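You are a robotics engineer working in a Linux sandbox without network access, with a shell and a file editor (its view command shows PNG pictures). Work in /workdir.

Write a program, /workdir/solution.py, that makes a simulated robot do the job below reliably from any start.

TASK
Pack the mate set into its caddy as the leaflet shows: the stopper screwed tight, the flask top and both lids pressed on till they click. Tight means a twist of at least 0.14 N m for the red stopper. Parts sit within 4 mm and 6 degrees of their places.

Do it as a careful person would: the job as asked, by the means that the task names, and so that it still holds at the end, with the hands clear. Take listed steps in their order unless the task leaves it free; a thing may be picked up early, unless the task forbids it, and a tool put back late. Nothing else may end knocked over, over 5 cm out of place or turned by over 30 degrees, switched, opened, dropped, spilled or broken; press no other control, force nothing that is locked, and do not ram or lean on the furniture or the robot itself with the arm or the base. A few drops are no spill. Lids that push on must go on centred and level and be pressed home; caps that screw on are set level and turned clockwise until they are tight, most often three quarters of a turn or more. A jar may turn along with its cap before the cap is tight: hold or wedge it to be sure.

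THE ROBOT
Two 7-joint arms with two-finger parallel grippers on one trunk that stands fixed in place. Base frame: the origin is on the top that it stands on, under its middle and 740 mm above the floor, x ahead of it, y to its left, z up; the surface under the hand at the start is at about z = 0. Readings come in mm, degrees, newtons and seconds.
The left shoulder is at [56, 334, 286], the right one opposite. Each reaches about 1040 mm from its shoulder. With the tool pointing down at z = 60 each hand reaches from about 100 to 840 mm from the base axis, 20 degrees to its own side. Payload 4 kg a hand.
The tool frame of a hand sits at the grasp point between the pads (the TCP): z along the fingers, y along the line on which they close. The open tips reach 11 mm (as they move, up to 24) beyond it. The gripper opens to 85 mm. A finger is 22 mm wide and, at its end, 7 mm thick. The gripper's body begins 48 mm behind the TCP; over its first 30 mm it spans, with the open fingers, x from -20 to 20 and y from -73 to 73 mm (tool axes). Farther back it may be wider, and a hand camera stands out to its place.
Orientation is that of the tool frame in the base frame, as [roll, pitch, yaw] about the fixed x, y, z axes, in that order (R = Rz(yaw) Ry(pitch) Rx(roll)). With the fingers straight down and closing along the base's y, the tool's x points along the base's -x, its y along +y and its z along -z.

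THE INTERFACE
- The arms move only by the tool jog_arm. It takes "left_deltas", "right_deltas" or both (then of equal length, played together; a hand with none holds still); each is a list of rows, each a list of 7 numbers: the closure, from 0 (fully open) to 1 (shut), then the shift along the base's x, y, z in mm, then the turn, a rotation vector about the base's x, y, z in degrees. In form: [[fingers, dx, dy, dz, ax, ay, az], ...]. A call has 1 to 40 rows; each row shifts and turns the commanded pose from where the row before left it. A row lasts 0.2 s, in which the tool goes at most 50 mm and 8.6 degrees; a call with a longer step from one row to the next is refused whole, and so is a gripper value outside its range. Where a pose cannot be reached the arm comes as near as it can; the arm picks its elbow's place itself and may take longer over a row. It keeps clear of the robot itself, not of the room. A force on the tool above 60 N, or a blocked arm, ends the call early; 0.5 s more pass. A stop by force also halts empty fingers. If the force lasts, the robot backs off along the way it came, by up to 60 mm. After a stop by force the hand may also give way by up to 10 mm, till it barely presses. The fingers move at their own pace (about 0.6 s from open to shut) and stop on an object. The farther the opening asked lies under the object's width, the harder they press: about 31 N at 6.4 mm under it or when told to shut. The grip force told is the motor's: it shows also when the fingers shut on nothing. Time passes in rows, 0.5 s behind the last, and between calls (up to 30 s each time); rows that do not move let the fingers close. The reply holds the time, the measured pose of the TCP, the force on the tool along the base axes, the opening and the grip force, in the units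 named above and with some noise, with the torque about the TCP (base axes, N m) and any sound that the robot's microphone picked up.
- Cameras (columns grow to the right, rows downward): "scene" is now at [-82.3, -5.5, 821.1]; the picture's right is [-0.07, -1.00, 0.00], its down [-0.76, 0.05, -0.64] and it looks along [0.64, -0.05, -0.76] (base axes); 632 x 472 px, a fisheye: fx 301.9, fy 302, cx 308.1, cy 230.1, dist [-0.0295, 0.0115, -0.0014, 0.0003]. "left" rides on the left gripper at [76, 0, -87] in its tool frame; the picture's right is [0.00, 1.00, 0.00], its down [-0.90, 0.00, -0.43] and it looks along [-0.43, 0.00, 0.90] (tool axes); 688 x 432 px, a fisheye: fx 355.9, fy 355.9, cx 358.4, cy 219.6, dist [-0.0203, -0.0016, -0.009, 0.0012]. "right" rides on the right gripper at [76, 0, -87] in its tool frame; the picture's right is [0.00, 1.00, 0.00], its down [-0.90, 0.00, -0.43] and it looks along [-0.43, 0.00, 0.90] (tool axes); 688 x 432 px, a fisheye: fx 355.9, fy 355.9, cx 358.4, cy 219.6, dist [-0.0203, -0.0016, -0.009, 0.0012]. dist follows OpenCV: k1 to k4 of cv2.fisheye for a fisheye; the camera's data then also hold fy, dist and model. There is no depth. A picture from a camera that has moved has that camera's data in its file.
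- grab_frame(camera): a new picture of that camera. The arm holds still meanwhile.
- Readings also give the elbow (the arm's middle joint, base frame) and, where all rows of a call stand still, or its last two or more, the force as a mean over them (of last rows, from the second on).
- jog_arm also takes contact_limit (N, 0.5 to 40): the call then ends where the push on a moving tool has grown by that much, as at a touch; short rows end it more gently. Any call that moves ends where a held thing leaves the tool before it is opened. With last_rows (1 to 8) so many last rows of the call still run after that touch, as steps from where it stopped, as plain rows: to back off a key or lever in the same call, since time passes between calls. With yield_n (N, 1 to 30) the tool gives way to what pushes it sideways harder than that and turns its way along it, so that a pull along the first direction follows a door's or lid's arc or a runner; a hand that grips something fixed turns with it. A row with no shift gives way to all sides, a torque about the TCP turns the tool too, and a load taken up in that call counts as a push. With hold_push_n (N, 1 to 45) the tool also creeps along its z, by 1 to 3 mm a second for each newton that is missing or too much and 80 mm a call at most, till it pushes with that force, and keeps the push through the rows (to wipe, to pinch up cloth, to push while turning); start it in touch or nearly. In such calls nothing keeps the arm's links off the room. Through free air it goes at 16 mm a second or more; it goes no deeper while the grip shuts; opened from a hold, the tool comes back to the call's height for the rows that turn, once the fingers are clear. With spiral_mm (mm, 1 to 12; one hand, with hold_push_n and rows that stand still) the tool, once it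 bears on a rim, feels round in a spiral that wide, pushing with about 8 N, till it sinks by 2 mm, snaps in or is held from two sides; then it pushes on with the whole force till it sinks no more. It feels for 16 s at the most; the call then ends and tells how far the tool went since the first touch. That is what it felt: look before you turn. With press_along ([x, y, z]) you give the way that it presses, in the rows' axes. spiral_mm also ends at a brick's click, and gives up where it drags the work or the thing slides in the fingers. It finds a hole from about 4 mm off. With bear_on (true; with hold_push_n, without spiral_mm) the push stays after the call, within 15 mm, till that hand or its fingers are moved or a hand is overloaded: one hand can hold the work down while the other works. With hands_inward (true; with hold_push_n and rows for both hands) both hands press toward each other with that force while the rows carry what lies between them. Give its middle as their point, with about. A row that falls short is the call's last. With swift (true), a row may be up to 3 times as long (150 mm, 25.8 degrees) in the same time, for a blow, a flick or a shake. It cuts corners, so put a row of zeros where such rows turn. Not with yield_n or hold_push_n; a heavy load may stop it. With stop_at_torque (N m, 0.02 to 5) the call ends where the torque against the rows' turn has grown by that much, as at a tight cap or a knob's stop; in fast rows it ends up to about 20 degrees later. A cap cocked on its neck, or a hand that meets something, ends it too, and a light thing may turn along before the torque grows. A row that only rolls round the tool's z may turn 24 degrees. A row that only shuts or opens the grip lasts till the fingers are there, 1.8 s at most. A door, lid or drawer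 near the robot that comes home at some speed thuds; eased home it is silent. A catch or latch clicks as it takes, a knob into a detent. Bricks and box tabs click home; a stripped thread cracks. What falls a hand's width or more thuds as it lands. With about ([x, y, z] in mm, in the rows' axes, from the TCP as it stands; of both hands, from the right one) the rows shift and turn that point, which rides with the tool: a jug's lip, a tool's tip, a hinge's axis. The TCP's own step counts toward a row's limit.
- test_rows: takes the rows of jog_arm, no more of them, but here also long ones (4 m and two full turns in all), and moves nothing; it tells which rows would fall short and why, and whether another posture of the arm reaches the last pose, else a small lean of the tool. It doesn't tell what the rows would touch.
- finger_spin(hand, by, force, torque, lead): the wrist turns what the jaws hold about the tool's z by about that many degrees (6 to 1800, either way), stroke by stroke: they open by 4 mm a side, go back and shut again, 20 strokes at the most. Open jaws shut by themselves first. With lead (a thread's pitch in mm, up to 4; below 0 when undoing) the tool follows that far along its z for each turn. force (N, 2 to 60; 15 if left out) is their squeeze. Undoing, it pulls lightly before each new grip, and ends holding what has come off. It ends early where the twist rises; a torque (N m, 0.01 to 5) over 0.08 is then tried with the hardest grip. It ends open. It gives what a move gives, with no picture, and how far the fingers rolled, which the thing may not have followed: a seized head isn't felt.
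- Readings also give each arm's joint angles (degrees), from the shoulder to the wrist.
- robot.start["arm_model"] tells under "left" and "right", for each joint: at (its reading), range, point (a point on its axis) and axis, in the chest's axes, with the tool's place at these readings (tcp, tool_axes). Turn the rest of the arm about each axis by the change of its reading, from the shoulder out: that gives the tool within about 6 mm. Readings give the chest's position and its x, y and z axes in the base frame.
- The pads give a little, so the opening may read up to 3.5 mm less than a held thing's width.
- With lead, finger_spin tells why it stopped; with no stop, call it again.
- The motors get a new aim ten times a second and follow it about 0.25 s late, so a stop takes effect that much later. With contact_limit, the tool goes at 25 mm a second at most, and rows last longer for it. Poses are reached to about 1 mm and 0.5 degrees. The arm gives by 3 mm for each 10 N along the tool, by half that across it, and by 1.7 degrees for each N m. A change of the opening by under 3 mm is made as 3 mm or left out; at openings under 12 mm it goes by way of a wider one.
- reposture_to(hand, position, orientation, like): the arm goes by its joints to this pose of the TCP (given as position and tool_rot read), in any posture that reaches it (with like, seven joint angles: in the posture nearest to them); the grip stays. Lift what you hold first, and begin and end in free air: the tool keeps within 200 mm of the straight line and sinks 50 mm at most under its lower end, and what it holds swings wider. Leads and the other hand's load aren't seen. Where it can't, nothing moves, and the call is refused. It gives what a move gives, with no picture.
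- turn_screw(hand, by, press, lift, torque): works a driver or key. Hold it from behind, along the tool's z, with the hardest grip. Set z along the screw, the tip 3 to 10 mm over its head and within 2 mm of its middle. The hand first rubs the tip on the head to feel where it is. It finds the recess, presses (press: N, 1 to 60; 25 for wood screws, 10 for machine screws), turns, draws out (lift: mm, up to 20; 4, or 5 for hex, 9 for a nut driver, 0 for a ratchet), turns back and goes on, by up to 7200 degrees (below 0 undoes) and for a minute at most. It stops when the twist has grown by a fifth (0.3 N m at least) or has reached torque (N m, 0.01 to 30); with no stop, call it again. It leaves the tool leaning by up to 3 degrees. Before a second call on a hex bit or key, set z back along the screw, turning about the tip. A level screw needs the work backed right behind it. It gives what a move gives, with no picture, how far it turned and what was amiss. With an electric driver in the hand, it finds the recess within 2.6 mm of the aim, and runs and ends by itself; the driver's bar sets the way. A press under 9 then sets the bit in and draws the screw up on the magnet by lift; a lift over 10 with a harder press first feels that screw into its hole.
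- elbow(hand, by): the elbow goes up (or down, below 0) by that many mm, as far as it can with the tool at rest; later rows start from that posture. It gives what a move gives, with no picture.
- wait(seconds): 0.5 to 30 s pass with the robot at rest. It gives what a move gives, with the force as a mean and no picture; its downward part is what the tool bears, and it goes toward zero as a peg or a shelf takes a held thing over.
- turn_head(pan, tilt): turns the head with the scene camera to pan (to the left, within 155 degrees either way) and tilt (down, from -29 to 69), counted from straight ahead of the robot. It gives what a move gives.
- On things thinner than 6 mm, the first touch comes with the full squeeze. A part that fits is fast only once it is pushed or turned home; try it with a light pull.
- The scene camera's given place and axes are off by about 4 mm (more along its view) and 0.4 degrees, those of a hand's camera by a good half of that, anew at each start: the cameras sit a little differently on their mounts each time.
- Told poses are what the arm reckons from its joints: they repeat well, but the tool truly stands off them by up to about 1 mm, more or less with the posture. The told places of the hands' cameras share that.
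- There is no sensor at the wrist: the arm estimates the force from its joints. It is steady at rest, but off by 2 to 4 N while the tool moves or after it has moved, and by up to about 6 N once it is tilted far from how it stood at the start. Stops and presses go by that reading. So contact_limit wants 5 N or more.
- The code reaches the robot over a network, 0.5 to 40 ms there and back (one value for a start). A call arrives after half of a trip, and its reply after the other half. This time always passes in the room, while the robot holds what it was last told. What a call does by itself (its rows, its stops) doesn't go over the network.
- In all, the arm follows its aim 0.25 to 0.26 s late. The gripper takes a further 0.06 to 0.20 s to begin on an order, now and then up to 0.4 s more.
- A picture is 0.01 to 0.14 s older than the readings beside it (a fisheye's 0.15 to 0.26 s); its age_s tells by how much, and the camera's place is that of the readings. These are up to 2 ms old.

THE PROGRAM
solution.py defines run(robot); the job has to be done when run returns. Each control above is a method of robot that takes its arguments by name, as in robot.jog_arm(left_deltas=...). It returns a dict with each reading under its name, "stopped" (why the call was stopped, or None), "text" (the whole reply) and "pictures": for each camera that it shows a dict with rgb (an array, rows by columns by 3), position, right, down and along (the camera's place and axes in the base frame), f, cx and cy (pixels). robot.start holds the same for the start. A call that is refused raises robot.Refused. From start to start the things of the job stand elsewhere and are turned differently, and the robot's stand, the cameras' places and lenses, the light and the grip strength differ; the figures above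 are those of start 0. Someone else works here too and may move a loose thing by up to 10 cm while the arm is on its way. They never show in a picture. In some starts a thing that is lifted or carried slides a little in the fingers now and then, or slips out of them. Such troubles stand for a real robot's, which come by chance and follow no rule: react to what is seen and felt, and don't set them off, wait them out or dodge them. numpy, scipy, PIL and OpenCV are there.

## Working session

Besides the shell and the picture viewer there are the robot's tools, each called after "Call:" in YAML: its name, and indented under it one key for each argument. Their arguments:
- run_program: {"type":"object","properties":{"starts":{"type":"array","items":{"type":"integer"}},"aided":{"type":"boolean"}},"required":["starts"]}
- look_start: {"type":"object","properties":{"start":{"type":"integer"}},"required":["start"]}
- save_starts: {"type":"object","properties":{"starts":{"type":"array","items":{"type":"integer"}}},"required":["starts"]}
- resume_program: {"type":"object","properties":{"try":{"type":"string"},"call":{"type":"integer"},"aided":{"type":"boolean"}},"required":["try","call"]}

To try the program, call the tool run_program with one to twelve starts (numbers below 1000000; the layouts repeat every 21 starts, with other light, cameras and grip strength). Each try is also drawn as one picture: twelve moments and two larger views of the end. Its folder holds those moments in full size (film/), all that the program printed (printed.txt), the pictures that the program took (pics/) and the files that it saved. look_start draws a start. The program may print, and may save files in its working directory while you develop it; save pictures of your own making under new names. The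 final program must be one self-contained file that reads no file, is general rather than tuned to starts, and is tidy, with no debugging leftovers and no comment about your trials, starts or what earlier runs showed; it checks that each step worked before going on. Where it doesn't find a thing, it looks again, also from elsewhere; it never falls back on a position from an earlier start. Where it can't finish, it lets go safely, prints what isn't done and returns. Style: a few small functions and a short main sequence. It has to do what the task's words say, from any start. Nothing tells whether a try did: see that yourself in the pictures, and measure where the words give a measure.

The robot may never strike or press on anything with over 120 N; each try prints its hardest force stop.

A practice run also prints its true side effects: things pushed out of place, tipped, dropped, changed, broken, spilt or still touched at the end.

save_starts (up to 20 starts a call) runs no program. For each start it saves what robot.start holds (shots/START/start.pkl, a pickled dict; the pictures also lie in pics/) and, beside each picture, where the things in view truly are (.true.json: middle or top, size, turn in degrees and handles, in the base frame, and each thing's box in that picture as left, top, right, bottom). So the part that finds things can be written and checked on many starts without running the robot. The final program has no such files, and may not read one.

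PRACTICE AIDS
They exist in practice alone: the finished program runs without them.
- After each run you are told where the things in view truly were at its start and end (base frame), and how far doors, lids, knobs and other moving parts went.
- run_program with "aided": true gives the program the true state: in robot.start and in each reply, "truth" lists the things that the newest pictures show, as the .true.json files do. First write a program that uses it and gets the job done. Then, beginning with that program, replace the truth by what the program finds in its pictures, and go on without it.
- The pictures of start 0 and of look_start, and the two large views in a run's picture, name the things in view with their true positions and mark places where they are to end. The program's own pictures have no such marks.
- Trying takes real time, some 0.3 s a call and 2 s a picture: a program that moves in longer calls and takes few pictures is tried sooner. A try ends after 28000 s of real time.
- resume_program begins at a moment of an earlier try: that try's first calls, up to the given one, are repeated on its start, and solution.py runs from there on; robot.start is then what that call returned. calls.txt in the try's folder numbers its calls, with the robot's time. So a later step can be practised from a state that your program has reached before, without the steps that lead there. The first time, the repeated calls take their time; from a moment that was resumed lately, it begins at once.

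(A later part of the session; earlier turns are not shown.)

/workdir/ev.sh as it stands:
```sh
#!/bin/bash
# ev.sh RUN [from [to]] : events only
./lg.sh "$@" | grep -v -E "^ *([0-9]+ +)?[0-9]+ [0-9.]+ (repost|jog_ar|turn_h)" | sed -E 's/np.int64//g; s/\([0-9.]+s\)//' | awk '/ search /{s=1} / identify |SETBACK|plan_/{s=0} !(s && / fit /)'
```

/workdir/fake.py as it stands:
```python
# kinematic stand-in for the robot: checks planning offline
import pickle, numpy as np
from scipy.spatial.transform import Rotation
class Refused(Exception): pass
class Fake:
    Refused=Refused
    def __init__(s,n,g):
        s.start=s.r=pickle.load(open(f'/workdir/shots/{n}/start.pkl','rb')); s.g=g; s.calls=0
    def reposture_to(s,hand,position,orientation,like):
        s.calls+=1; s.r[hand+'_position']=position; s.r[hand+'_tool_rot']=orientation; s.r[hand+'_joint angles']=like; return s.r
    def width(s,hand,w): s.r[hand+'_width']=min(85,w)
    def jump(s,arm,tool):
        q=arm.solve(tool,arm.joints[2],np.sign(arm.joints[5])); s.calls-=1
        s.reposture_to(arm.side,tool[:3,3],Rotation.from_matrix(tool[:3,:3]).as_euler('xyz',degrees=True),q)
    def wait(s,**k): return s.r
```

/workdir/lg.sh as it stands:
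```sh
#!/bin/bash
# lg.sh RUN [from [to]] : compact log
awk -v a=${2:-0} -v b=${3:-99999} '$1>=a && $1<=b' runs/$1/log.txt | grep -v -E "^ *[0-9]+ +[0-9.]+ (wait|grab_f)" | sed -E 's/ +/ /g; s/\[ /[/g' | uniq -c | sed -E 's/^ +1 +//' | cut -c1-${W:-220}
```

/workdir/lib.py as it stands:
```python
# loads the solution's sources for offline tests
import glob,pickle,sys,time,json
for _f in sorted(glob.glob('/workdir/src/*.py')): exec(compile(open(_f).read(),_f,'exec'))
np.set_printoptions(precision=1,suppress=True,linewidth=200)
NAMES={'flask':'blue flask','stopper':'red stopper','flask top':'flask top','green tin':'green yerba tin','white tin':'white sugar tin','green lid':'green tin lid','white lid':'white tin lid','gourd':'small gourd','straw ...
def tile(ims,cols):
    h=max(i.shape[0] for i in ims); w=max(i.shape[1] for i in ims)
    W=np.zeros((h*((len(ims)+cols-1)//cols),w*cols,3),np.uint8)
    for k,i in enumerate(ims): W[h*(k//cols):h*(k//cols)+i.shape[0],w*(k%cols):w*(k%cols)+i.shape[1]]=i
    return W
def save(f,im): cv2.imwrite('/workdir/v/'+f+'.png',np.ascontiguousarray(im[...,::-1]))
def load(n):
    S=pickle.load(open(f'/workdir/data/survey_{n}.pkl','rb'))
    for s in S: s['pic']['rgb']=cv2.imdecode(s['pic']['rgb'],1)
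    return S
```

```bash
cd /workdir; W=200 ./lg.sh 026_start19 465 505 | awk '/ search /{print; s=1; next} / identify |SETBACK|plan_/{s=0} !(s && / fit /)'; cat ds.py; cat bench.py
```

```text
465 968.1 repost look_at>go>travel>hop l p[294.8 76.7 241.9] F[-0.9 1.7 -0.7] w85.2 q[40 16 -3 101 -5 72 72]
466 970.9 repost look_at>go>travel>hop l p[320.1 79.6 238.2] F[-0.8 2.6 -0.7] w85.2 q[34 23 -1 94 -11 80 29]
468 971.9 search straw v2 [0.5, 0.32, 0.3, 0.3] [268.3 78.8 92.9] T1 err[2.3 -1.2 0.9] t0 (0.4s)
468 971.9 identify straw [268.9 79.1 91.3] T1 err[2.9 -0.9 -0.7] t0 share 0.74 like 0.48 (1.6s)
468 971.9 plan_move straw left (0, 0) h134 cost 0.8 (0.2s)
469 975.5 jog_ar move>pick>reach_for>fingers l p[320. 79.6 238.3] F[-0.8 2.6 -0.7] w29.5
470 977.7 repost reach_for>go>travel>hop l p[267.1 79. 216.4] F[1.2 2.6 -0.4] w29.5 q[49 8 -2 116 1 55 -1]
472 978.7 fit straw v3 share 0.72 [268.5 79.1 91.6] T1 err[2.5 -0.9 -0.4] t0 (0.2s)
473 980.0 jog_ar move>pick>reach_for>slide l p[267.1 80.2 191.8] F[-0.4 2.1 -0.2] w29.5
474 982.8 jog_ar move>pick>reach_for>slide l p[267.9 79.1 141.1] F[0.3 2.4 0.1] w29.5
475 984.3 jog_ar move>pick>reach_for>fingers l p[267.9 79. 141.1] F[0.3 2.3 0.3] w12.0
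476 986.0 jog_ar pack>move>pick>slide l p[268. 78.9 191.7] F[-0.3 2. -2.7] w12.0
478 987.0 measure_grip straw share 0.70 grip [-2.8 0.6 133.6] was [0.2 0. 133.5] tilted 0.9 [266.9 79.8 141.8] T0 err[0.9 -1.2 -0.2] t0 (1.0s)
479 991.2 repost carry>go>travel>hop l p[420. 129.2 320.1] F[-1. 1.6 -0.9] w12.0 q[28 14 -2 88 0 78 5]
480 992.5 repost carry>go>travel>hop l p[495.9 154.3 343.7] F[-0.1 2. -1.1] w12.0 q[21 22 -1 73 0 85 4]
481 993.7 repost carry>go>travel>hop l p[571.2 180.1 287.8] F[-0.5 2.1 -0.4] w12.0 q[17 31 2 68 -1 80 2]
482 995.4 jog_ar put>insert>line_up>slide l p[570.8 179.3 214.8] F[0.4 2.4 -1.3] w12.0
484 996.4 measure_grip straw share 0.77 grip [-45. 0.5 127.8] was [-2.8 0.6 133.6] tilted 17.3 [553.4 184.8 166.7] T17 err[-15.6 5.8 0.7] t0 (1.0s)
484 996.4 fit caddy v1 share 0.91 [534.6 193.5 21.5] T0 err[1.6 0.5 -1.5] t0 (0.1s)
485 999.1 jog_ar put>insert>line_up>slide l p[573.2 179.2 188.3] F[-0.3 2.4 -0.2] w12.0
487 1000.1 measure_grip straw share 0.85 grip [-2.6 0.1 133.7] was [-2.8 0.6 133.6] tilted 0.2 [586.3 174.4 140.3] T17 err[1.3 0.4 -0.7] t18 (1.0s)
487 1000.1 fit caddy v2 share 0.83 [535. 193.4 22. ] T0 err[2. 0.4 -1. ] t0 (0.2s)
488 1002.8 jog_ar put>insert>line_up>slide l p[571.9 180.1 181.2] F[0.8 1.5 0. ] w12.0
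489 1005.8 jog_ar put>insert>lower>feel l p[571.9 179.9 145.1] F[0.1 2.9 1.4] w12.0 STOP stopped in row 12 (left hand): the force on the tool changed by as much as was asked; the commanded pose now li
490 1007.1 jog_ar put>insert>let_go>fingers l p[571.9 179.9 145.1] F[0.3 2.8 0.7] w24.0
491 1009.0 jog_ar put>insert>let_go>slide l p[571.1 181. 220.6] F[-0.6 1.9 -1. ] w24.5
493 1010.0 fit caddy v1 share 0.87 [534.7 193.5 21.4] T0 err[1.7 0.5 -1.6] t0 (0.1s)
493 1010.0 fit straw v1 share 0.31 [570.4 179.2 94.5] T3 err[6.4 1.2 -1.5] t4 (0.1s)
493 1010.0 sits straw False like 0.23 off [-0.6 -1. 0.9] (0.4s)
493 1010.0 SETBACK the straw doesn't seem to sit right
494 1011.8 jog_ar recover>let_go>fingers l p[571. 180.9 220.1] F[-0.5 2. -1. ] w36.0
495 1013.7 jog_ar recover>let_go>slide l p[569.7 181.6 295.9] F[-0.1 2.3 -1.2] w36.5
495 1013.7 plan_move straw left (0, 0) h134 cost 0.8 (1.0s)
496 1016.3 jog_ar move>inspect>look_round>fingers l p[569.8 181.7 295.2] F[0. 2.3 -1.1] w85.2
497 1017.3 repost look_at>go>travel>hop l p[576.3 184.9 249. ] F[0. 2.7 1.3] w85.2 q[14 34 1 69 -3 78 2]
500 1021.1 repost look_at>go>travel>hop l p[571.3 208.1 241.5] F[0.6 2.2 0.2] w85.2 q[7 33 1 75 -12 74 -40]
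501 1023.9 repost look_at>go>travel>hop l p[570.4 232.1 239.9] F[-0.5 0.5 0.5] w85.2 q[0 31 1 80 -22 70 -81]
503 1024.9 fit caddy v2 share 0.84 [534.9 193.1 21.6] T0 err[1.9 0.1 -1.4] t0 (0.2s)
503 1024.9 fit straw v2 share 0.42 [567.8 179.1 93.2] T2 err[3.8 1.1 -2.8] t4 (0.1s)
503 1024.9 sits straw False like 0.20 off [-0.2 -0.7 0.8] (0.7s)
503 1024.9 search straw v2 [0.31, 0.28, 0.26, 0.25] [558.1 61. 36.9] T69 err[-5.9 -117. -59.1] t4 (0.1s)
503 1024.9 SETBACK the straw isn't where it was
504 1028.6 jog_ar recover>find_again>fingers l p[570.6 232.1 240.2] F[-0.5 0.6 0.2] w85.2
505 1030.5 jog_ar recover>find_again>fingers r p[226.3 -615.4 372.3] F[-0.2 -2.6 1.1] w85.2
# recorded runs as data: Run(name).views(a,b) for calls a..b
exec(open('/workdir/lib.py').read())
import re,os,copy
class _R:
    Refused=Exception
class Run:
    def __init__(s,name):
        s.name=name; s.start,s.C=pickle.load(open(f'/workdir/runs/{name}/calls.pkl','rb')); s.log=open(f'/workdir/runs/{name}/log.txt').read().split('\n')
        s.files=[f for f in sorted(glob.glob(f'/workdir/keep/{name}/*.png'),key=lambda f:int(os.path.basename(f).split('_')[0])) if '/000_' not in f]
        s.ctx={}; s.mounts=[]
        for l in s.log:
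            m=re.match(r' *(\d+) +[\d.]+ grab_f (\S*) (\w+)',l)
            if m: s.ctx[int(m[1])]=m[2]; side=m[3]
            m=re.match(r' *(\d+) .*identify caddy.*mount \[([^]]*)\] (\[[^]]*\])',l)
            if m: s.mounts.append((int(m[1]),side,pose(np.array(m[2].split(),float),Rotation.from_rotvec(eval(m[3]),degrees=True).as_matrix())))
        s.pics=list(s.ctx); s.surveyed=next((int(l.split()[0]) for l in s.log if re.match(r' *\d+ +[\d.]+ +survey ',l)),None)
    def events(s,pat): return [(int(l.split()[0]),l) for l in s.log if re.search(pat,l)]
    def reply(s,i): return next(r for n,k,r in s.C[:i][::-1] if isinstance(r,dict) and 'clock' in r)
    def truth(s,i):
        T={t['name']:t for t in s.start.get('truth',[])}
        for n,k,r in s.C[:i]:
            if n=='grab_frame': T.update({t['name']:t for t in r.get('truth',[])})
        return {k:T[v] for k,v in NAMES.items() if v in T}
    def cell(s,i=None,world=True):
        r=_R(); r.start=s.start; c=Cell(r)
        if i: c.reply=s.reply(i)
        if world:
            W=pickle.load(open(f'/workdir/runs/{s.name}/world.pkl','rb')); c.table=Solid(W['table'],TABLE); c.bare=W['bare']; c.clutter=[Solid(p,h) for p,h in W['clutter']]
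            T=s.truth(max(i or 0,s.surveyed))
            for t in (c.leaflet,c.caddy,*c.parts.values()):
                t.place=W['places'].get(t.name); u=T.get(t.name)
                if u and not isinstance(t,Part): t.place=pose(np.array(u['centre'])*(1,1,0))@turn(2,u['yaw'])
                elif u and (u['tilt']<4 or t.place is None or norm(t.middle-u['centre'])>20): t.place=pose(np.array(u['centre'])-UP*t.height/2)
        return c
    def view(s,i,calibrated=False):
        n,k,r=s.C[i-1]; side=k['camera']; p=dict(r['pictures'][side]); p['rgb']=cv2.imread(s.files[p['rgb']])[...,::-1].copy()
        c=s.cell(i,False); axes=Rotation.from_matrix(np.c_[p['right'],p['down'],p['along']]).as_matrix()
        if side=='scene': v=View(p,pose(p['position'],axes),c.robot_balls())
        else:
            tool=pose(c.reply[side+'_position'],axes@CAMERA[:3,:3].T); mount=CAMERA
            for j,sd,m in s.mounts:
                if sd==side and (j<i or calibrated): mount=mount@m
            v=View(p,tool@mount,c.robot_balls(),tool)
        v.call,v.side=i,side; return v
    def views(s,a,b,**k): return [s.view(i,**k) for i in s.pics if a<=i<=b]
def draw(v,items=(),scale=1,label=None):
    im=cv2.resize(v.rgb,None,fx=scale,fy=scale,interpolation=cv2.INTER_CUBIC if scale>1 else cv2.INTER_AREA)
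    for th,place,col in items:
        pts=apply(place,th.outline(apply(np.linalg.inv(place),[v.place[:3,3]])[0])[0]); pts=pts[v.local(pts)[:,2]>0]
        for x,y in ((v.project(pts)+.5)*scale).astype(int):
            if 0<=x<im.shape[1] and 0<=y<im.shape[0]: im[y,x]=col
    cv2.putText(im,str(label or v.call),(4,14),0,.5,(255,255,0),1); return im
if __name__=='__main__':
    R=Run(sys.argv[1]); V=R.views(int(sys.argv[2]),int(sys.argv[3])); sc=float(sys.argv[4]) if len(sys.argv)>4 else .5
    save('a',tile([draw(v,scale=sc) for v in V],max(1,int(2.1/sc))))
# survey data sets: 0..15 (old pattern) and recorded runs; yields cell (true places), views, truth
exec(open('/workdir/ds.py').read().split('if __name__')[0])
from fake import Fake
RING=FLOOR_PLAN[(norm(FLOOR_PLAN-(330,0,0))<330)][::9]
def balance(c,V,B=None):
    B=B or {k:Balance() for k in('left','right','scene')}
    for v in V: v.gains=B[v.side].gains(v,RING if v.side=='scene' else FLOOR_PLAN[c.region()][::9])
    return B
def dataset(n):
    if n.isdigit():
        S=load(n); c=Cell(Fake(n,None)); V=[]
        for s in S:
            p=s['pic']; c.reply=s['reply']; v=View(p,pose(p['position'],np.c_[p['right'],p['down'],p['along']]),c.robot_balls()); v.side=s['cam']; V.append(v)
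        W=pickle.load(open(f'data/world_{n}.pkl','rb')); c.table=Solid(W['table'],TABLE); c.bare=W['bare']; c.clutter=[Solid(p,h) for p,h in W['clutter']]
        for t in (c.leaflet,c.caddy,*c.parts.values()): t.place=W['places'][t.name]
        T=S[-1]['truth']; T={k:T[v] for k,v in NAMES.items()}; V.sort(key=lambda v:v.side!='scene')
    else:
        R=Run(n); c=R.cell(); V=R.views(0,R.surveyed); T=R.truth(R.surveyed)
    balance(c,V); return c,V,T
SETS=[str(n) for n in range(16)]+sorted(os.listdir('/workdir/keep'))
```

```bash
cd /workdir; python ds.py 026_start19 467 503 0.7
```

```text
(no output)
```

View /workdir/v/a.png

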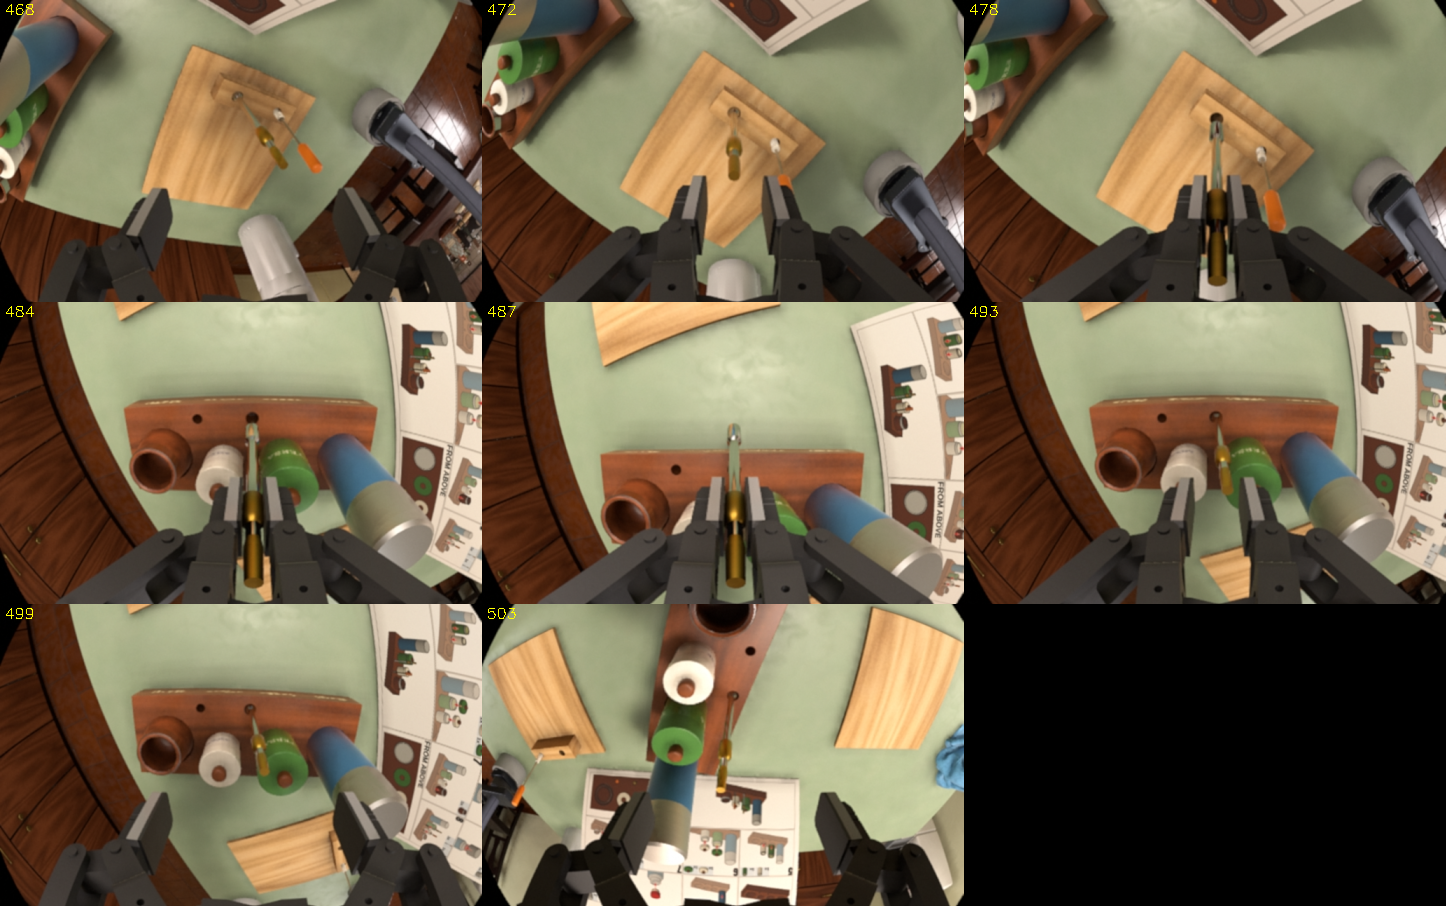

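```bash
cd /workdir; cat > ev2.sh <<'E'
#!/bin/bash
# ev2.sh RUN a b : all lines but fit spam
./lg.sh "$@" | sed -E 's/np.int64//g; s/\([0-9.]+s\)//; s/STOP stopped in row ([0-9]+).*/STOP \1/' | awk '/ search /{print; s=1; next} / identify |SETBACK|plan_/{s=0} !(s && / fit /)'
E
chmod +x ev2.sh; ./ev.sh 026_start22 | grep -E "flask top|SETBACK" | cut -c1-150; python ds.py 026_start22 175 215 0.7
```

```text
44 74.0 search flask top v10 [0.44, 0.42, 0.41, 0.4] [512.8 156.8 33.8] T18 err[-46.2 695.8 -1.2] t0 
165 398.9 plan_move flask top left (25, 180) h39 cost 1.2 
175 421.5 search flask top v2 [0.42, 0.41, 0.39, 0.38] [482.4 153.6 29.1] T2 err[-76.6 692.6 -5.9] t0 
175 421.5 SETBACK the flask top isn't where it was
183 431.5 search flask top v2 [0.53, 0.53, 0.51, 0.5] [512.2 142.7 34.4] T23 err[-46.8 681.7 -0.6] t0 
206 465.0 search flask top v9 [0.57, 0.48, 0.48, 0.45] [507.8 149.8 28.9] T6 err[-51.2 688.8 -6.1] t0 
206 465.0 plan_move flask top right (50, 180) h38 cost 2.2 
214 481.4 search flask top v2 [0.27, 0.25, 0.25, 0.25] [436.1 -514. 28.8] T87 err[-122.9 25. -6.2] t0 
214 481.4 SETBACK the flask top isn't where it was
222 491.8 search flask top v2 [0.46, 0.39, 0.38, 0.38] [447. -587.8 29.9] T87 err[-112. -48.8 -5.1] t0 
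246 531.2 search flask top v9 [0.5, 0.46, 0.46, 0.45] [523.2 151.1 40.2] T22 err[-35.8 690.1 5.2] t0 
246 531.2 plan_move flask top right (25, 180) h46 cost 1.4 
256 552.4 search flask top v2 [0.42, 0.4, 0.4, 0.39] [478.4 170.3 29.4] T90 err[-80.6 709.3 -5.6] t0 
256 552.4 SETBACK the flask top isn't where it was
264 563.1 search flask top v2 [0.54, 0.52, 0.5, 0.49] [503.8 155.5 32.7] T14 err[-55.2 694.5 -2.3] t0 
292 611.2 search flask top v9 [0.54, 0.52, 0.5, 0.49] [503.8 155.5 32.7] T14 err[-55.2 694.5 -2.3] t0 
292 611.2 plan_move flask top left (25, 180) h46 cost 1.4 
301 631.0 search flask top v2 [0.4, 0.39, 0.37, 0.36] [473.4 145.4 28.9] T89 err[-85.6 684.4 -6.1] t0 
301 631.0 SETBACK the flask top isn't where it was
309 643.4 search flask top v2 [0.54, 0.48, 0.45, 0.44] [507.3 150.9 28.5] T4 err[-51.7 689.9 -6.5] t0 
336 684.7 search flask top v10 [0.56, 0.5, 0.46, 0.45] [507.8 151.3 34.7] T11 err[-51.2 690.3 -0.3] t0 
336 684.7 plan_move flask top NONE 
343 700.1 search flask top v2 [0.31, 0.29, 0.28, 0.28] [507.9 -486.8 31.3] T93 err[-51.1 52.2 -3.7] t0 
343 700.1 SETBACK the flask top isn't where it was
351 711.6 search flask top v2 [0.42, 0.38, 0.37, 0.37] [454.3 -496.2 35.8] T98 err[-104.7 42.8 0.8] t0 
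383 768.2 search flask top v10 [0.48, 0.43, 0.42, 0.4] [495.1 155.3 34.9] T12 err[-63.9 694.3 -0.1] t0 
```

View /workdir/v/a.png

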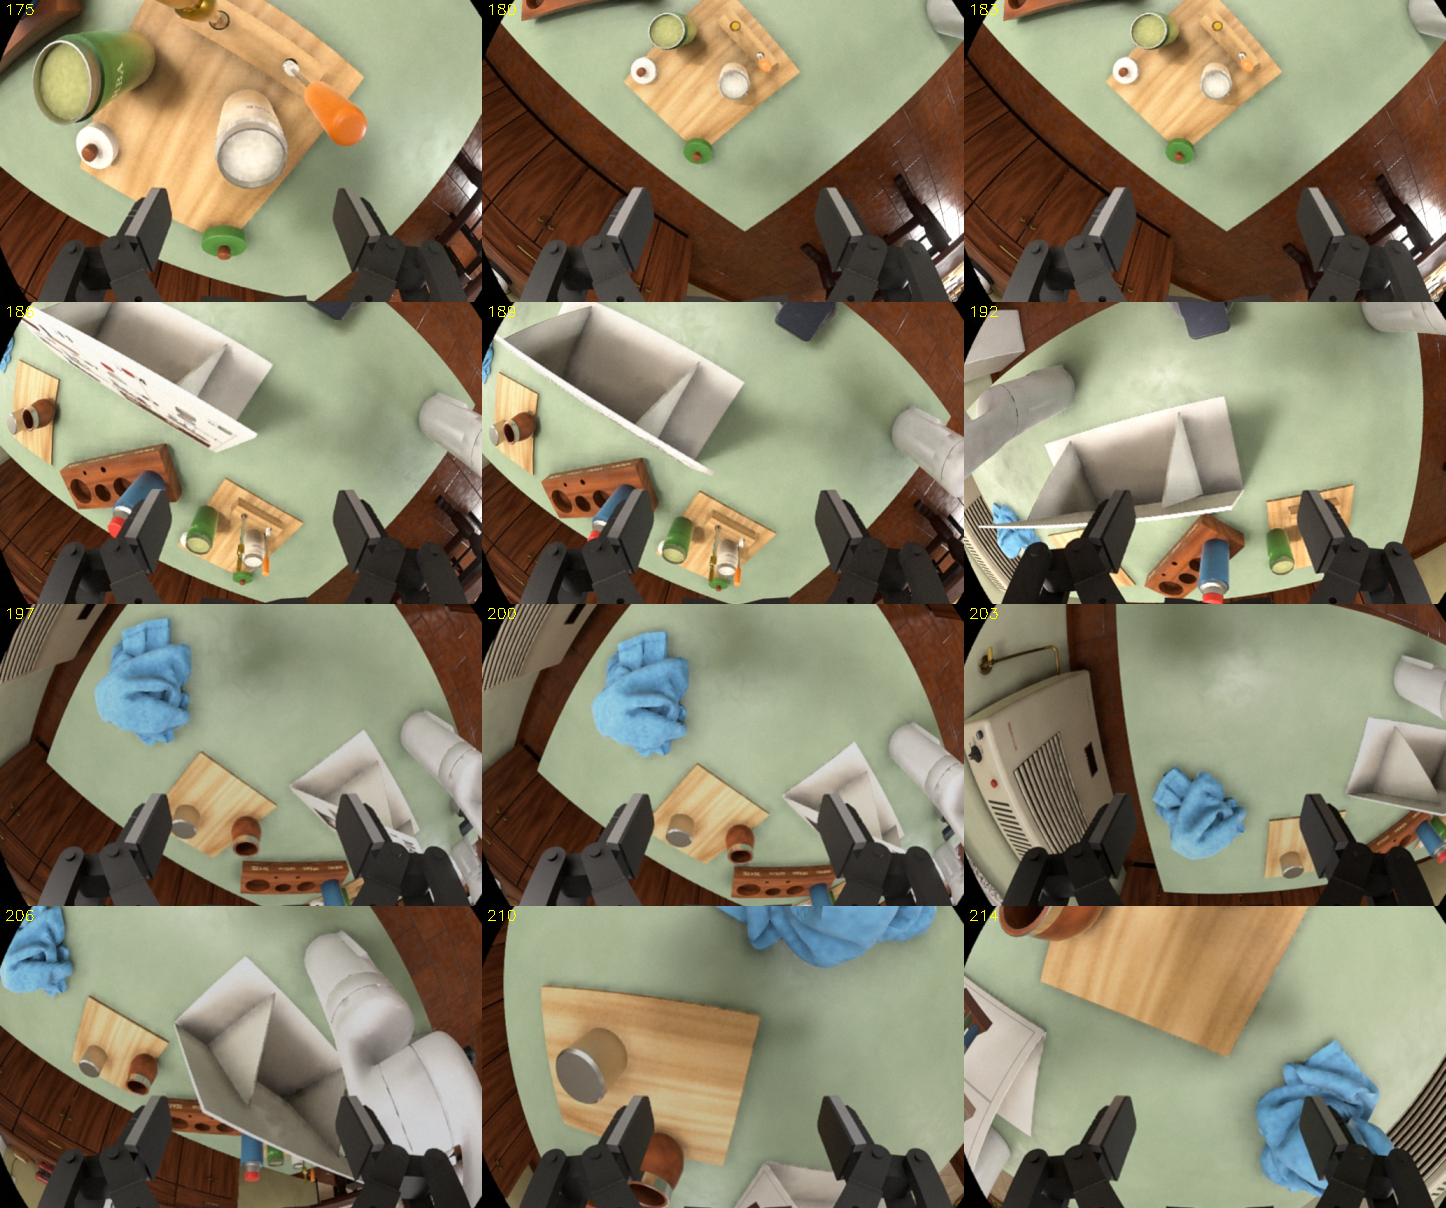

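```bash
cd /workdir; ./ev.sh 026_start22 0 45 | cut -c1-170; cat t_surv.py; python ds.py 026_start22 0 44 0.7
```

```text
27 43.6 search leaflet v6 [0.5, 0.41, 0.34, 0.33] [261.2 -224.7 132.5] T0 err[-1.8 -1.7 -0.5] t0 
44 74.0 search leaflet v10 [0.57, 0.45, 0.41, 0.38] [261. -224.6 132.5] T0 err[-2. -1.6 -0.5] t0 
44 74.0 search caddy v10 [0.72, 0.47, 0.43, 0.39] [537.8 -190. 23. ] T0 err[-0.2 -3. 0. ] t0 
44 74.0 search stopper v10 [0.7, 0.46] [672.5 -562.5 22.6] T21 err[5.5 -3.5 4.6] t20 
44 74.0 search green lid v10 [0.66, 0.54, 0.4, 0.35] [655. 200.9 17.9] T10 err[1. -1.1 -1.1] t12 
44 74.0 search flask v10 [0.64, 0.57, 0.43, 0.38] [298.2 -576. 30.4] T92 err[0.2 -2. 1.4] t90 
44 74.0 search green tin v10 [0.63, 0.39, 0.36, 0.36] [509.3 29.7 57.4] T1 err[3.3 -1.3 -0.6] t0 
44 74.0 search gourd v10 [0.66, 0.45, 0.44, 0.44] [480.6 -431.1 49.5] T3 err[-1.4 -2.1 2.5] t0 
44 74.0 search white lid v10 [0.71, 0.57, 0.37, 0.34] [600.6 25.2 23.6] T1 err[1.6 -3.8 1.6] t0 
44 74.0 search white tin v10 [0.54, 0.53, 0.48, 0.39] [556.2 -536.9 53.6] T23 err[53.2 -684.9 2.6] t0 
44 74.0 search flask top v10 [0.44, 0.42, 0.41, 0.4] [512.8 156.8 33.8] T18 err[-46.2 695.8 -1.2] t0 
44 74.0 search brush v10 [0.63, 0.43, 0.41, 0.41] [452.8 146.4 82.5] T4 err[1.8 -1.6 -0.5] t3 
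44 74.0 search straw v10 [0.51, 0.38, 0.38, 0.38] [442.1 94.9 89. ] T1 err[-2.9 3.9 -3. ] t0 
44 74.0 survey clutter [447.2 123.1] [52. 14. 38.] clutter [375.2 -791. ] [100. 108. 45.] clutter [360. -755.] [59. 68. 115.] table [360. -248.] 
exec(open('bench.py').read())
part,nparts=int(sys.argv[1]),int(sys.argv[2]); only=sys.argv[3:]; M={}
for n in (only or SETS)[part::nparts]:
    c,V,T=dataset(n); t0=time.process_time()
    for t in c.things(): t.place=None
    cloth=find_cloth(c.table.distance(FLOOR_PLAN)<0,V); o=[]
    for th in (c.leaflet,c.caddy,*(c.parts[k] for k in SEARCH_ORDER)):
        P,S=search(th,V,c.region(),c.things(th)+[cloth]); d=norm(apply(P,[UP*th.height/2])[:,0]-T[th.name]['centre']); ok=d<max(25,th.radius*.3)
        tr=S[ok].max(initial=0); fa=S[d>45].max(initial=0); th.place=P[ok.argmax()]; M.setdefault(th.name,[]).append((tr,fa))
        if tr<fa+.07 or not ok[0] or tr<.4: o.append(f"{th.name} {tr:.2f}/{fa:.2f}"+('' if ok[0] else f' WRONG {d[0]:.0f}'))
    if o: print(n[-7:],', '.join(o),flush=True)
print(' '.join(f"{k} {np.median(v,0)[0]:.2f}/{np.percentile(v,80,axis=0)[1]:.2f}" for k,v in M.items()))
```

View /workdir/v/a.png

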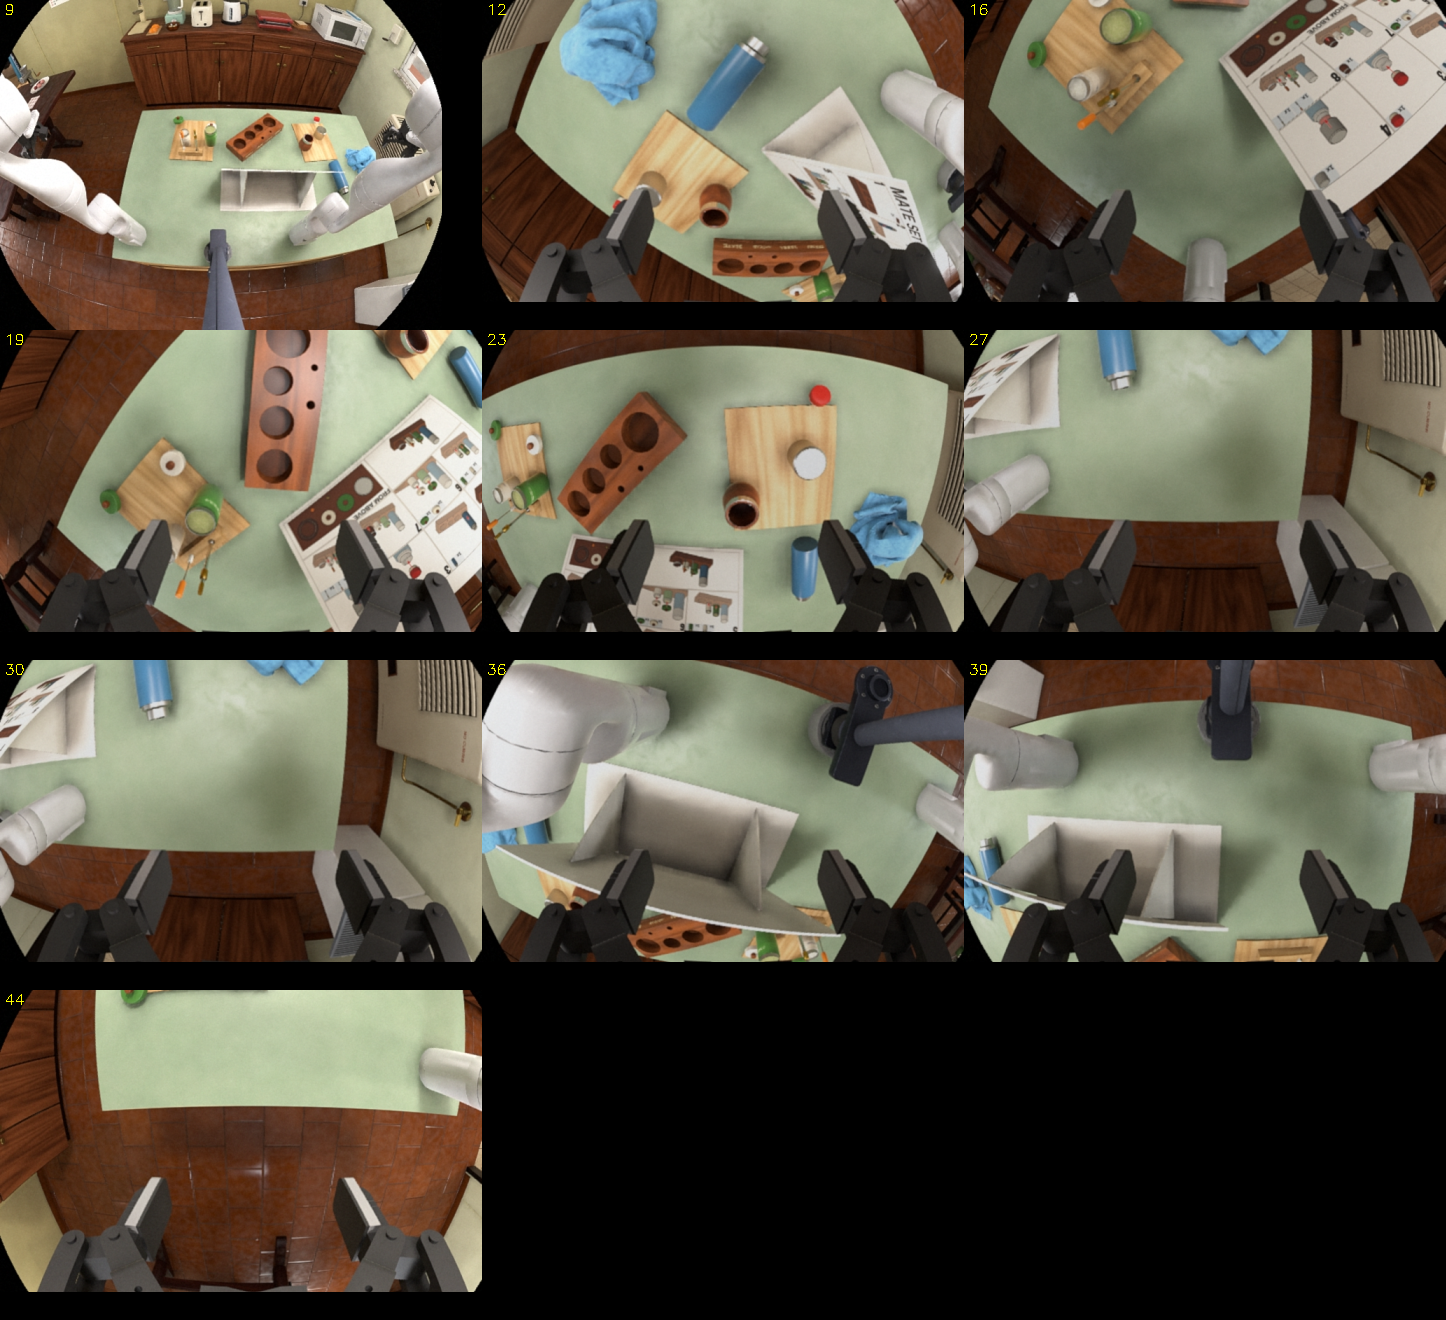

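```bash
cd /workdir; W=170 ./ev2.sh 026_start34 405 520 | grep -v -E "repost|fit caddy"; python ds.py 026_start34 415 517 0.5
```

```text
411 821.5 search straw v2 [0.59, 0.35, 0.32, 0.3] [653.1 377.6 92.3] T1 err[-0.9 -0.4 0.3] t0 
411 821.5 identify straw [653.8 378.5 92.2] T0 err[-0.2 0.5 0.2] t0 share 0.76 like 0.59 
411 821.5 plan_move straw left (0, 0) h134 cost 0.8 
412 825.1 jog_ar move>pick>reach_for>fingers l p[656.3 435.5 236.8] F[-0.8 -0.6 0. ] w29.6
415 827.8 fit straw v3 share 0.78 [653.8 378.3 92.1] T0 err[-0.2 0.3 0.1] t0 
416 829.1 jog_ar move>pick>reach_for>slide l p[654.2 378.7 192.1] F[-0.6 -0.1 0.7] w29.6
417 831.8 jog_ar move>pick>reach_for>slide l p[654.7 378.6 142.3] F[0.3 0. -0.3] w29.6
418 833.1 jog_ar move>pick>reach_for>fingers l p[654.7 378.6 142.2] F[0.5 0. -0.4] w12.0
419 834.8 jog_ar pack>move>pick>slide l p[654.4 378.3 192.2] F[-1.9 -0.9 -2.6] w12.0
421 835.8 measure_grip straw share 0.73 grip [-0.7 0.3 134.1] was [-0.3 0. 134.1] tilted 0.1 [654. 377.6 141.8] T0 err[0. -0.4 -0.2] t0 
424 842.1 jog_ar put>insert>line_up>slide l p[535.5 50. 214.8] F[-1. -0.3 0.7] w12.0
426 843.1 measure_grip straw share 0.75 grip [-6.7 -0.3 159. ] was [-0.7 0.3 134.1] tilted 1.3 [532. 47. 140.] T1 err[-3. -3. -25.] t0 
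427 844.9 jog_ar put>insert>line_up>slide l p[536. 51.4 212.7] F[-0.1 -2. -0.2] w12.0
429 845.9 measure_grip straw share 0.76 grip [-13.7 -0.8 159.7] was [-0.7 0.3 134.1] tilted 3.5 [531. 46.9 136.5] T2 err[-6. -5.1 -25.5] t1 
430 847.8 jog_ar put>insert>line_up>slide l p[537. 51.7 208.7] F[-0.4 -0.8 -0.9] w12.0
431 850.4 jog_ar put>insert>lower>feel l p[537.5 51.7 180.2] F[-0.5 -0.4 0.4] w12.0 STOP 10
432 852.0 jog_ar put>insert>let_go>fingers l p[537.5 51.7 180.2] F[-0.1 -0.8 0. ] w24.0
433 853.9 jog_ar put>insert>let_go>slide l p[533.6 49.5 254.8] F[0.5 -0.7 -2.1] w24.0
435 854.9 fit straw v1 share 0.46 [534. 49.6 95.4] T3 err[59. 63.6 62.4] t105 
435 854.9 sits straw False like 0.25 off [1. -0.5 8.6] 
435 854.9 SETBACK the straw doesn't seem to sit right
435 854.9 plan_move straw right (0, 0) h131 cost 0.8 
438 862.6 jog_ar move>inspect>look_round>fingers r p[226.5 -615.5 373.2] F[-0.4 -1.8 0.3] w85.1
445 874.9 fit straw v2 share 0.28 [534. 48. 96.6] T2 err[59. 62. 63.6] t105 
445 874.9 sits straw False like 0.23 off [0.5 0. 7.6] 
445 874.9 search straw v2 [0.47, 0.4, 0.32, 0.26] [471.5 -14.6 28.3] T103 err[-3.5 -0.6 -4.7] t105 
445 874.9 identify straw [473.8 -14. 32.2] T105 err[-1.2 -0. -0.8] t105 share 0.75 like 0.44 
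446 878.6 jog_ar move>inspect>look_round>fingers r p[534.6 -3.8 248.9] F[-0.8 -1. 0.2] w85.1
455 893.4 fit straw v2 share 0.23 [534.4 48.8 97.8] T2 err[59.4 62.8 64.8] t105 
455 893.4 sits straw False like 0.55 off [1.9 -6.7 41.3] 
455 893.4 search straw v2 [0.4, 0.38, 0.28, 0.27] [470.6 -15. 22.4] T101 err[-4.4 -1. -10.6] t105 
455 893.4 identify straw [475.4 -13.6 34.7] T105 err[0.4 0.4 1.7] t105 share 0.77 like 0.43 
455 893.4 plan_move straw left (50, 180) h133 cost 2.5 
458 906.8 jog_ar move>inspect>look_round>fingers l p[226. 615.7 373. ] F[0.7 -0.9 -0.6] w85.1
468 926.2 fit straw v2 share 0.26 [534.2 49.6 97.8] T2 err[59.2 63.6 64.8] t105 
468 926.2 sits straw False like 0.58 off [2.5 -5.2 45. ] 
468 926.2 search straw v2 [0.44, 0.36, 0.35, 0.29] [471. -16.7 19.1] T97 err[-4. -2.7 -13.9] t105 
468 926.2 identify straw [475.3 -13.6 31.1] T103 err[0.3 0.4 -1.9] t105 share 0.64 like 0.45 
468 926.2 plan_move straw left (50, 0) h133 cost 2.6 
469 931.8 jog_ar move>pick>reach_for>fingers l p[469.7 -19. 188.3] F[0.9 -0.2 -0.5] w29.6
472 935.7 fit straw v3 share 0.64 [475.1 -13.7 32.6] T104 err[0.1 0.3 -0.4] t105 
473 937.1 jog_ar move>pick>reach_for>slide l p[414. -82.4 65.3] F[0.2 -1.2 -0.7] w29.6
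474 939.8 jog_ar move>pick>reach_for>slide l p[440.9 -50.9 35.6] F[0.3 -0.8 -1. ] w29.6
475 941.4 jog_ar move>pick>reach_for>fingers l p[441. -51. 35.8] F[0.8 -1.1 -0.6] w12.0
476 943.1 jog_ar pack>move>pick>slide l p[440.8 -50.9 86.3] F[0. -0.5 -2.1] w12.0
478 944.1 measure_grip straw share 0.80 grip [-87.8 -0.4 98.9] was [-91. 0. 97.2] tilted 1.4 [474.8 -14.7 81. ] T103 err[-0.2 -0.7 -2. ] t105 
483 958.0 jog_ar put>insert>line_up>slide l p[522.5 38. 212.5] F[0.7 0.3 1. ] w12.0
485 959.1 measure_grip straw share 0.54 grip [-87. -0.8 99.7] was [-87.8 -0.4 98.9] tilted 0.4 [534.3 50. 165.6] T0 err[1.3 3. 1.6] t2 
486 961.3 jog_ar put>insert>line_up>slide l p[523.8 37.8 184.9] F[2.1 -0.5 -1. ] w12.0
488 962.3 measure_grip straw share 0.74 grip [-54.8 -0.8 121.7] was [-87.8 -0.4 98.9] tilted 16.3 [545.6 59.7 143.7] T16 err[12.6 12.7 7.7] t3 
489 964.9 jog_ar put>insert>line_up>slide l p[521.7 35.9 180.6] F[0.4 -0.3 -0.7] w12.0
490 967.8 jog_ar put>insert>lower>feel l p[521.3 36. 136.4] F[-0.1 -1.2 0.7] w12.0
491 969.1 jog_ar put>insert>let_go>fingers l p[521.4 36. 136.4] F[-0.2 -0.9 1. ] w24.3
492 971.0 jog_ar put>insert>let_go>slide l p[492.4 7.6 200.2] F[0. -0.6 -2.6] w24.3
494 972.0 fit straw v1 share 0.42 [534.2 49.9 96. ] T2 err[30.2 29.9 57. ] t66 
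494 972.0 sits straw False like 0.28 off [-0.2 0.2 -7.6] 
494 972.0 SETBACK the straw doesn't seem to sit right
494 972.0 plan_move straw right (0, 0) h134 cost 0.8 
497 980.7 jog_ar move>inspect>look_round>fingers r p[225.9 -615.6 372.8] F[0.1 -2.9 0.8] w85.1
507 999.5 fit straw v2 share 0.19 [534.2 50.4 96.6] T2 err[30.2 30.4 57.6] t66 
507 999.5 sits straw False like 0.18 off [-0.2 0.2 -8.2] 
507 999.5 search straw v2 [0.35, 0.32, 0.25, 0.24] [499.6 16.3 38. ] T76 err[-4.4 -3.7 -1. ] t66 
507 999.5 identify straw [504.5 20.2 38.8] T66 err[0.5 0.2 -0.2] t66 share 0.61 like 0.37 
508 1002.8 jog_ar move>inspect>look_round>fingers r p[542.9 49.1 242. ] F[-1.6 -0.6 -1. ] w85.1
517 1017.7 search straw v2 [0.32, 0.29, 0.29, 0.29] [502.6 16.3 42.8] T85 err[-1.4 -3.7 3.8] t66 
517 1017.7 SETBACK the straw isn't where it was
518 1021.0 jog_ar recover>find_again>fingers l p[226.2 615.7 373.2] F[0.5 -0.6 -1.4] w84.8
519 1022.1 jog_ar recover>find_again>fingers r p[498.8 14.4 192.9] F[-0.1 -1.3 1.8] w85.1
```

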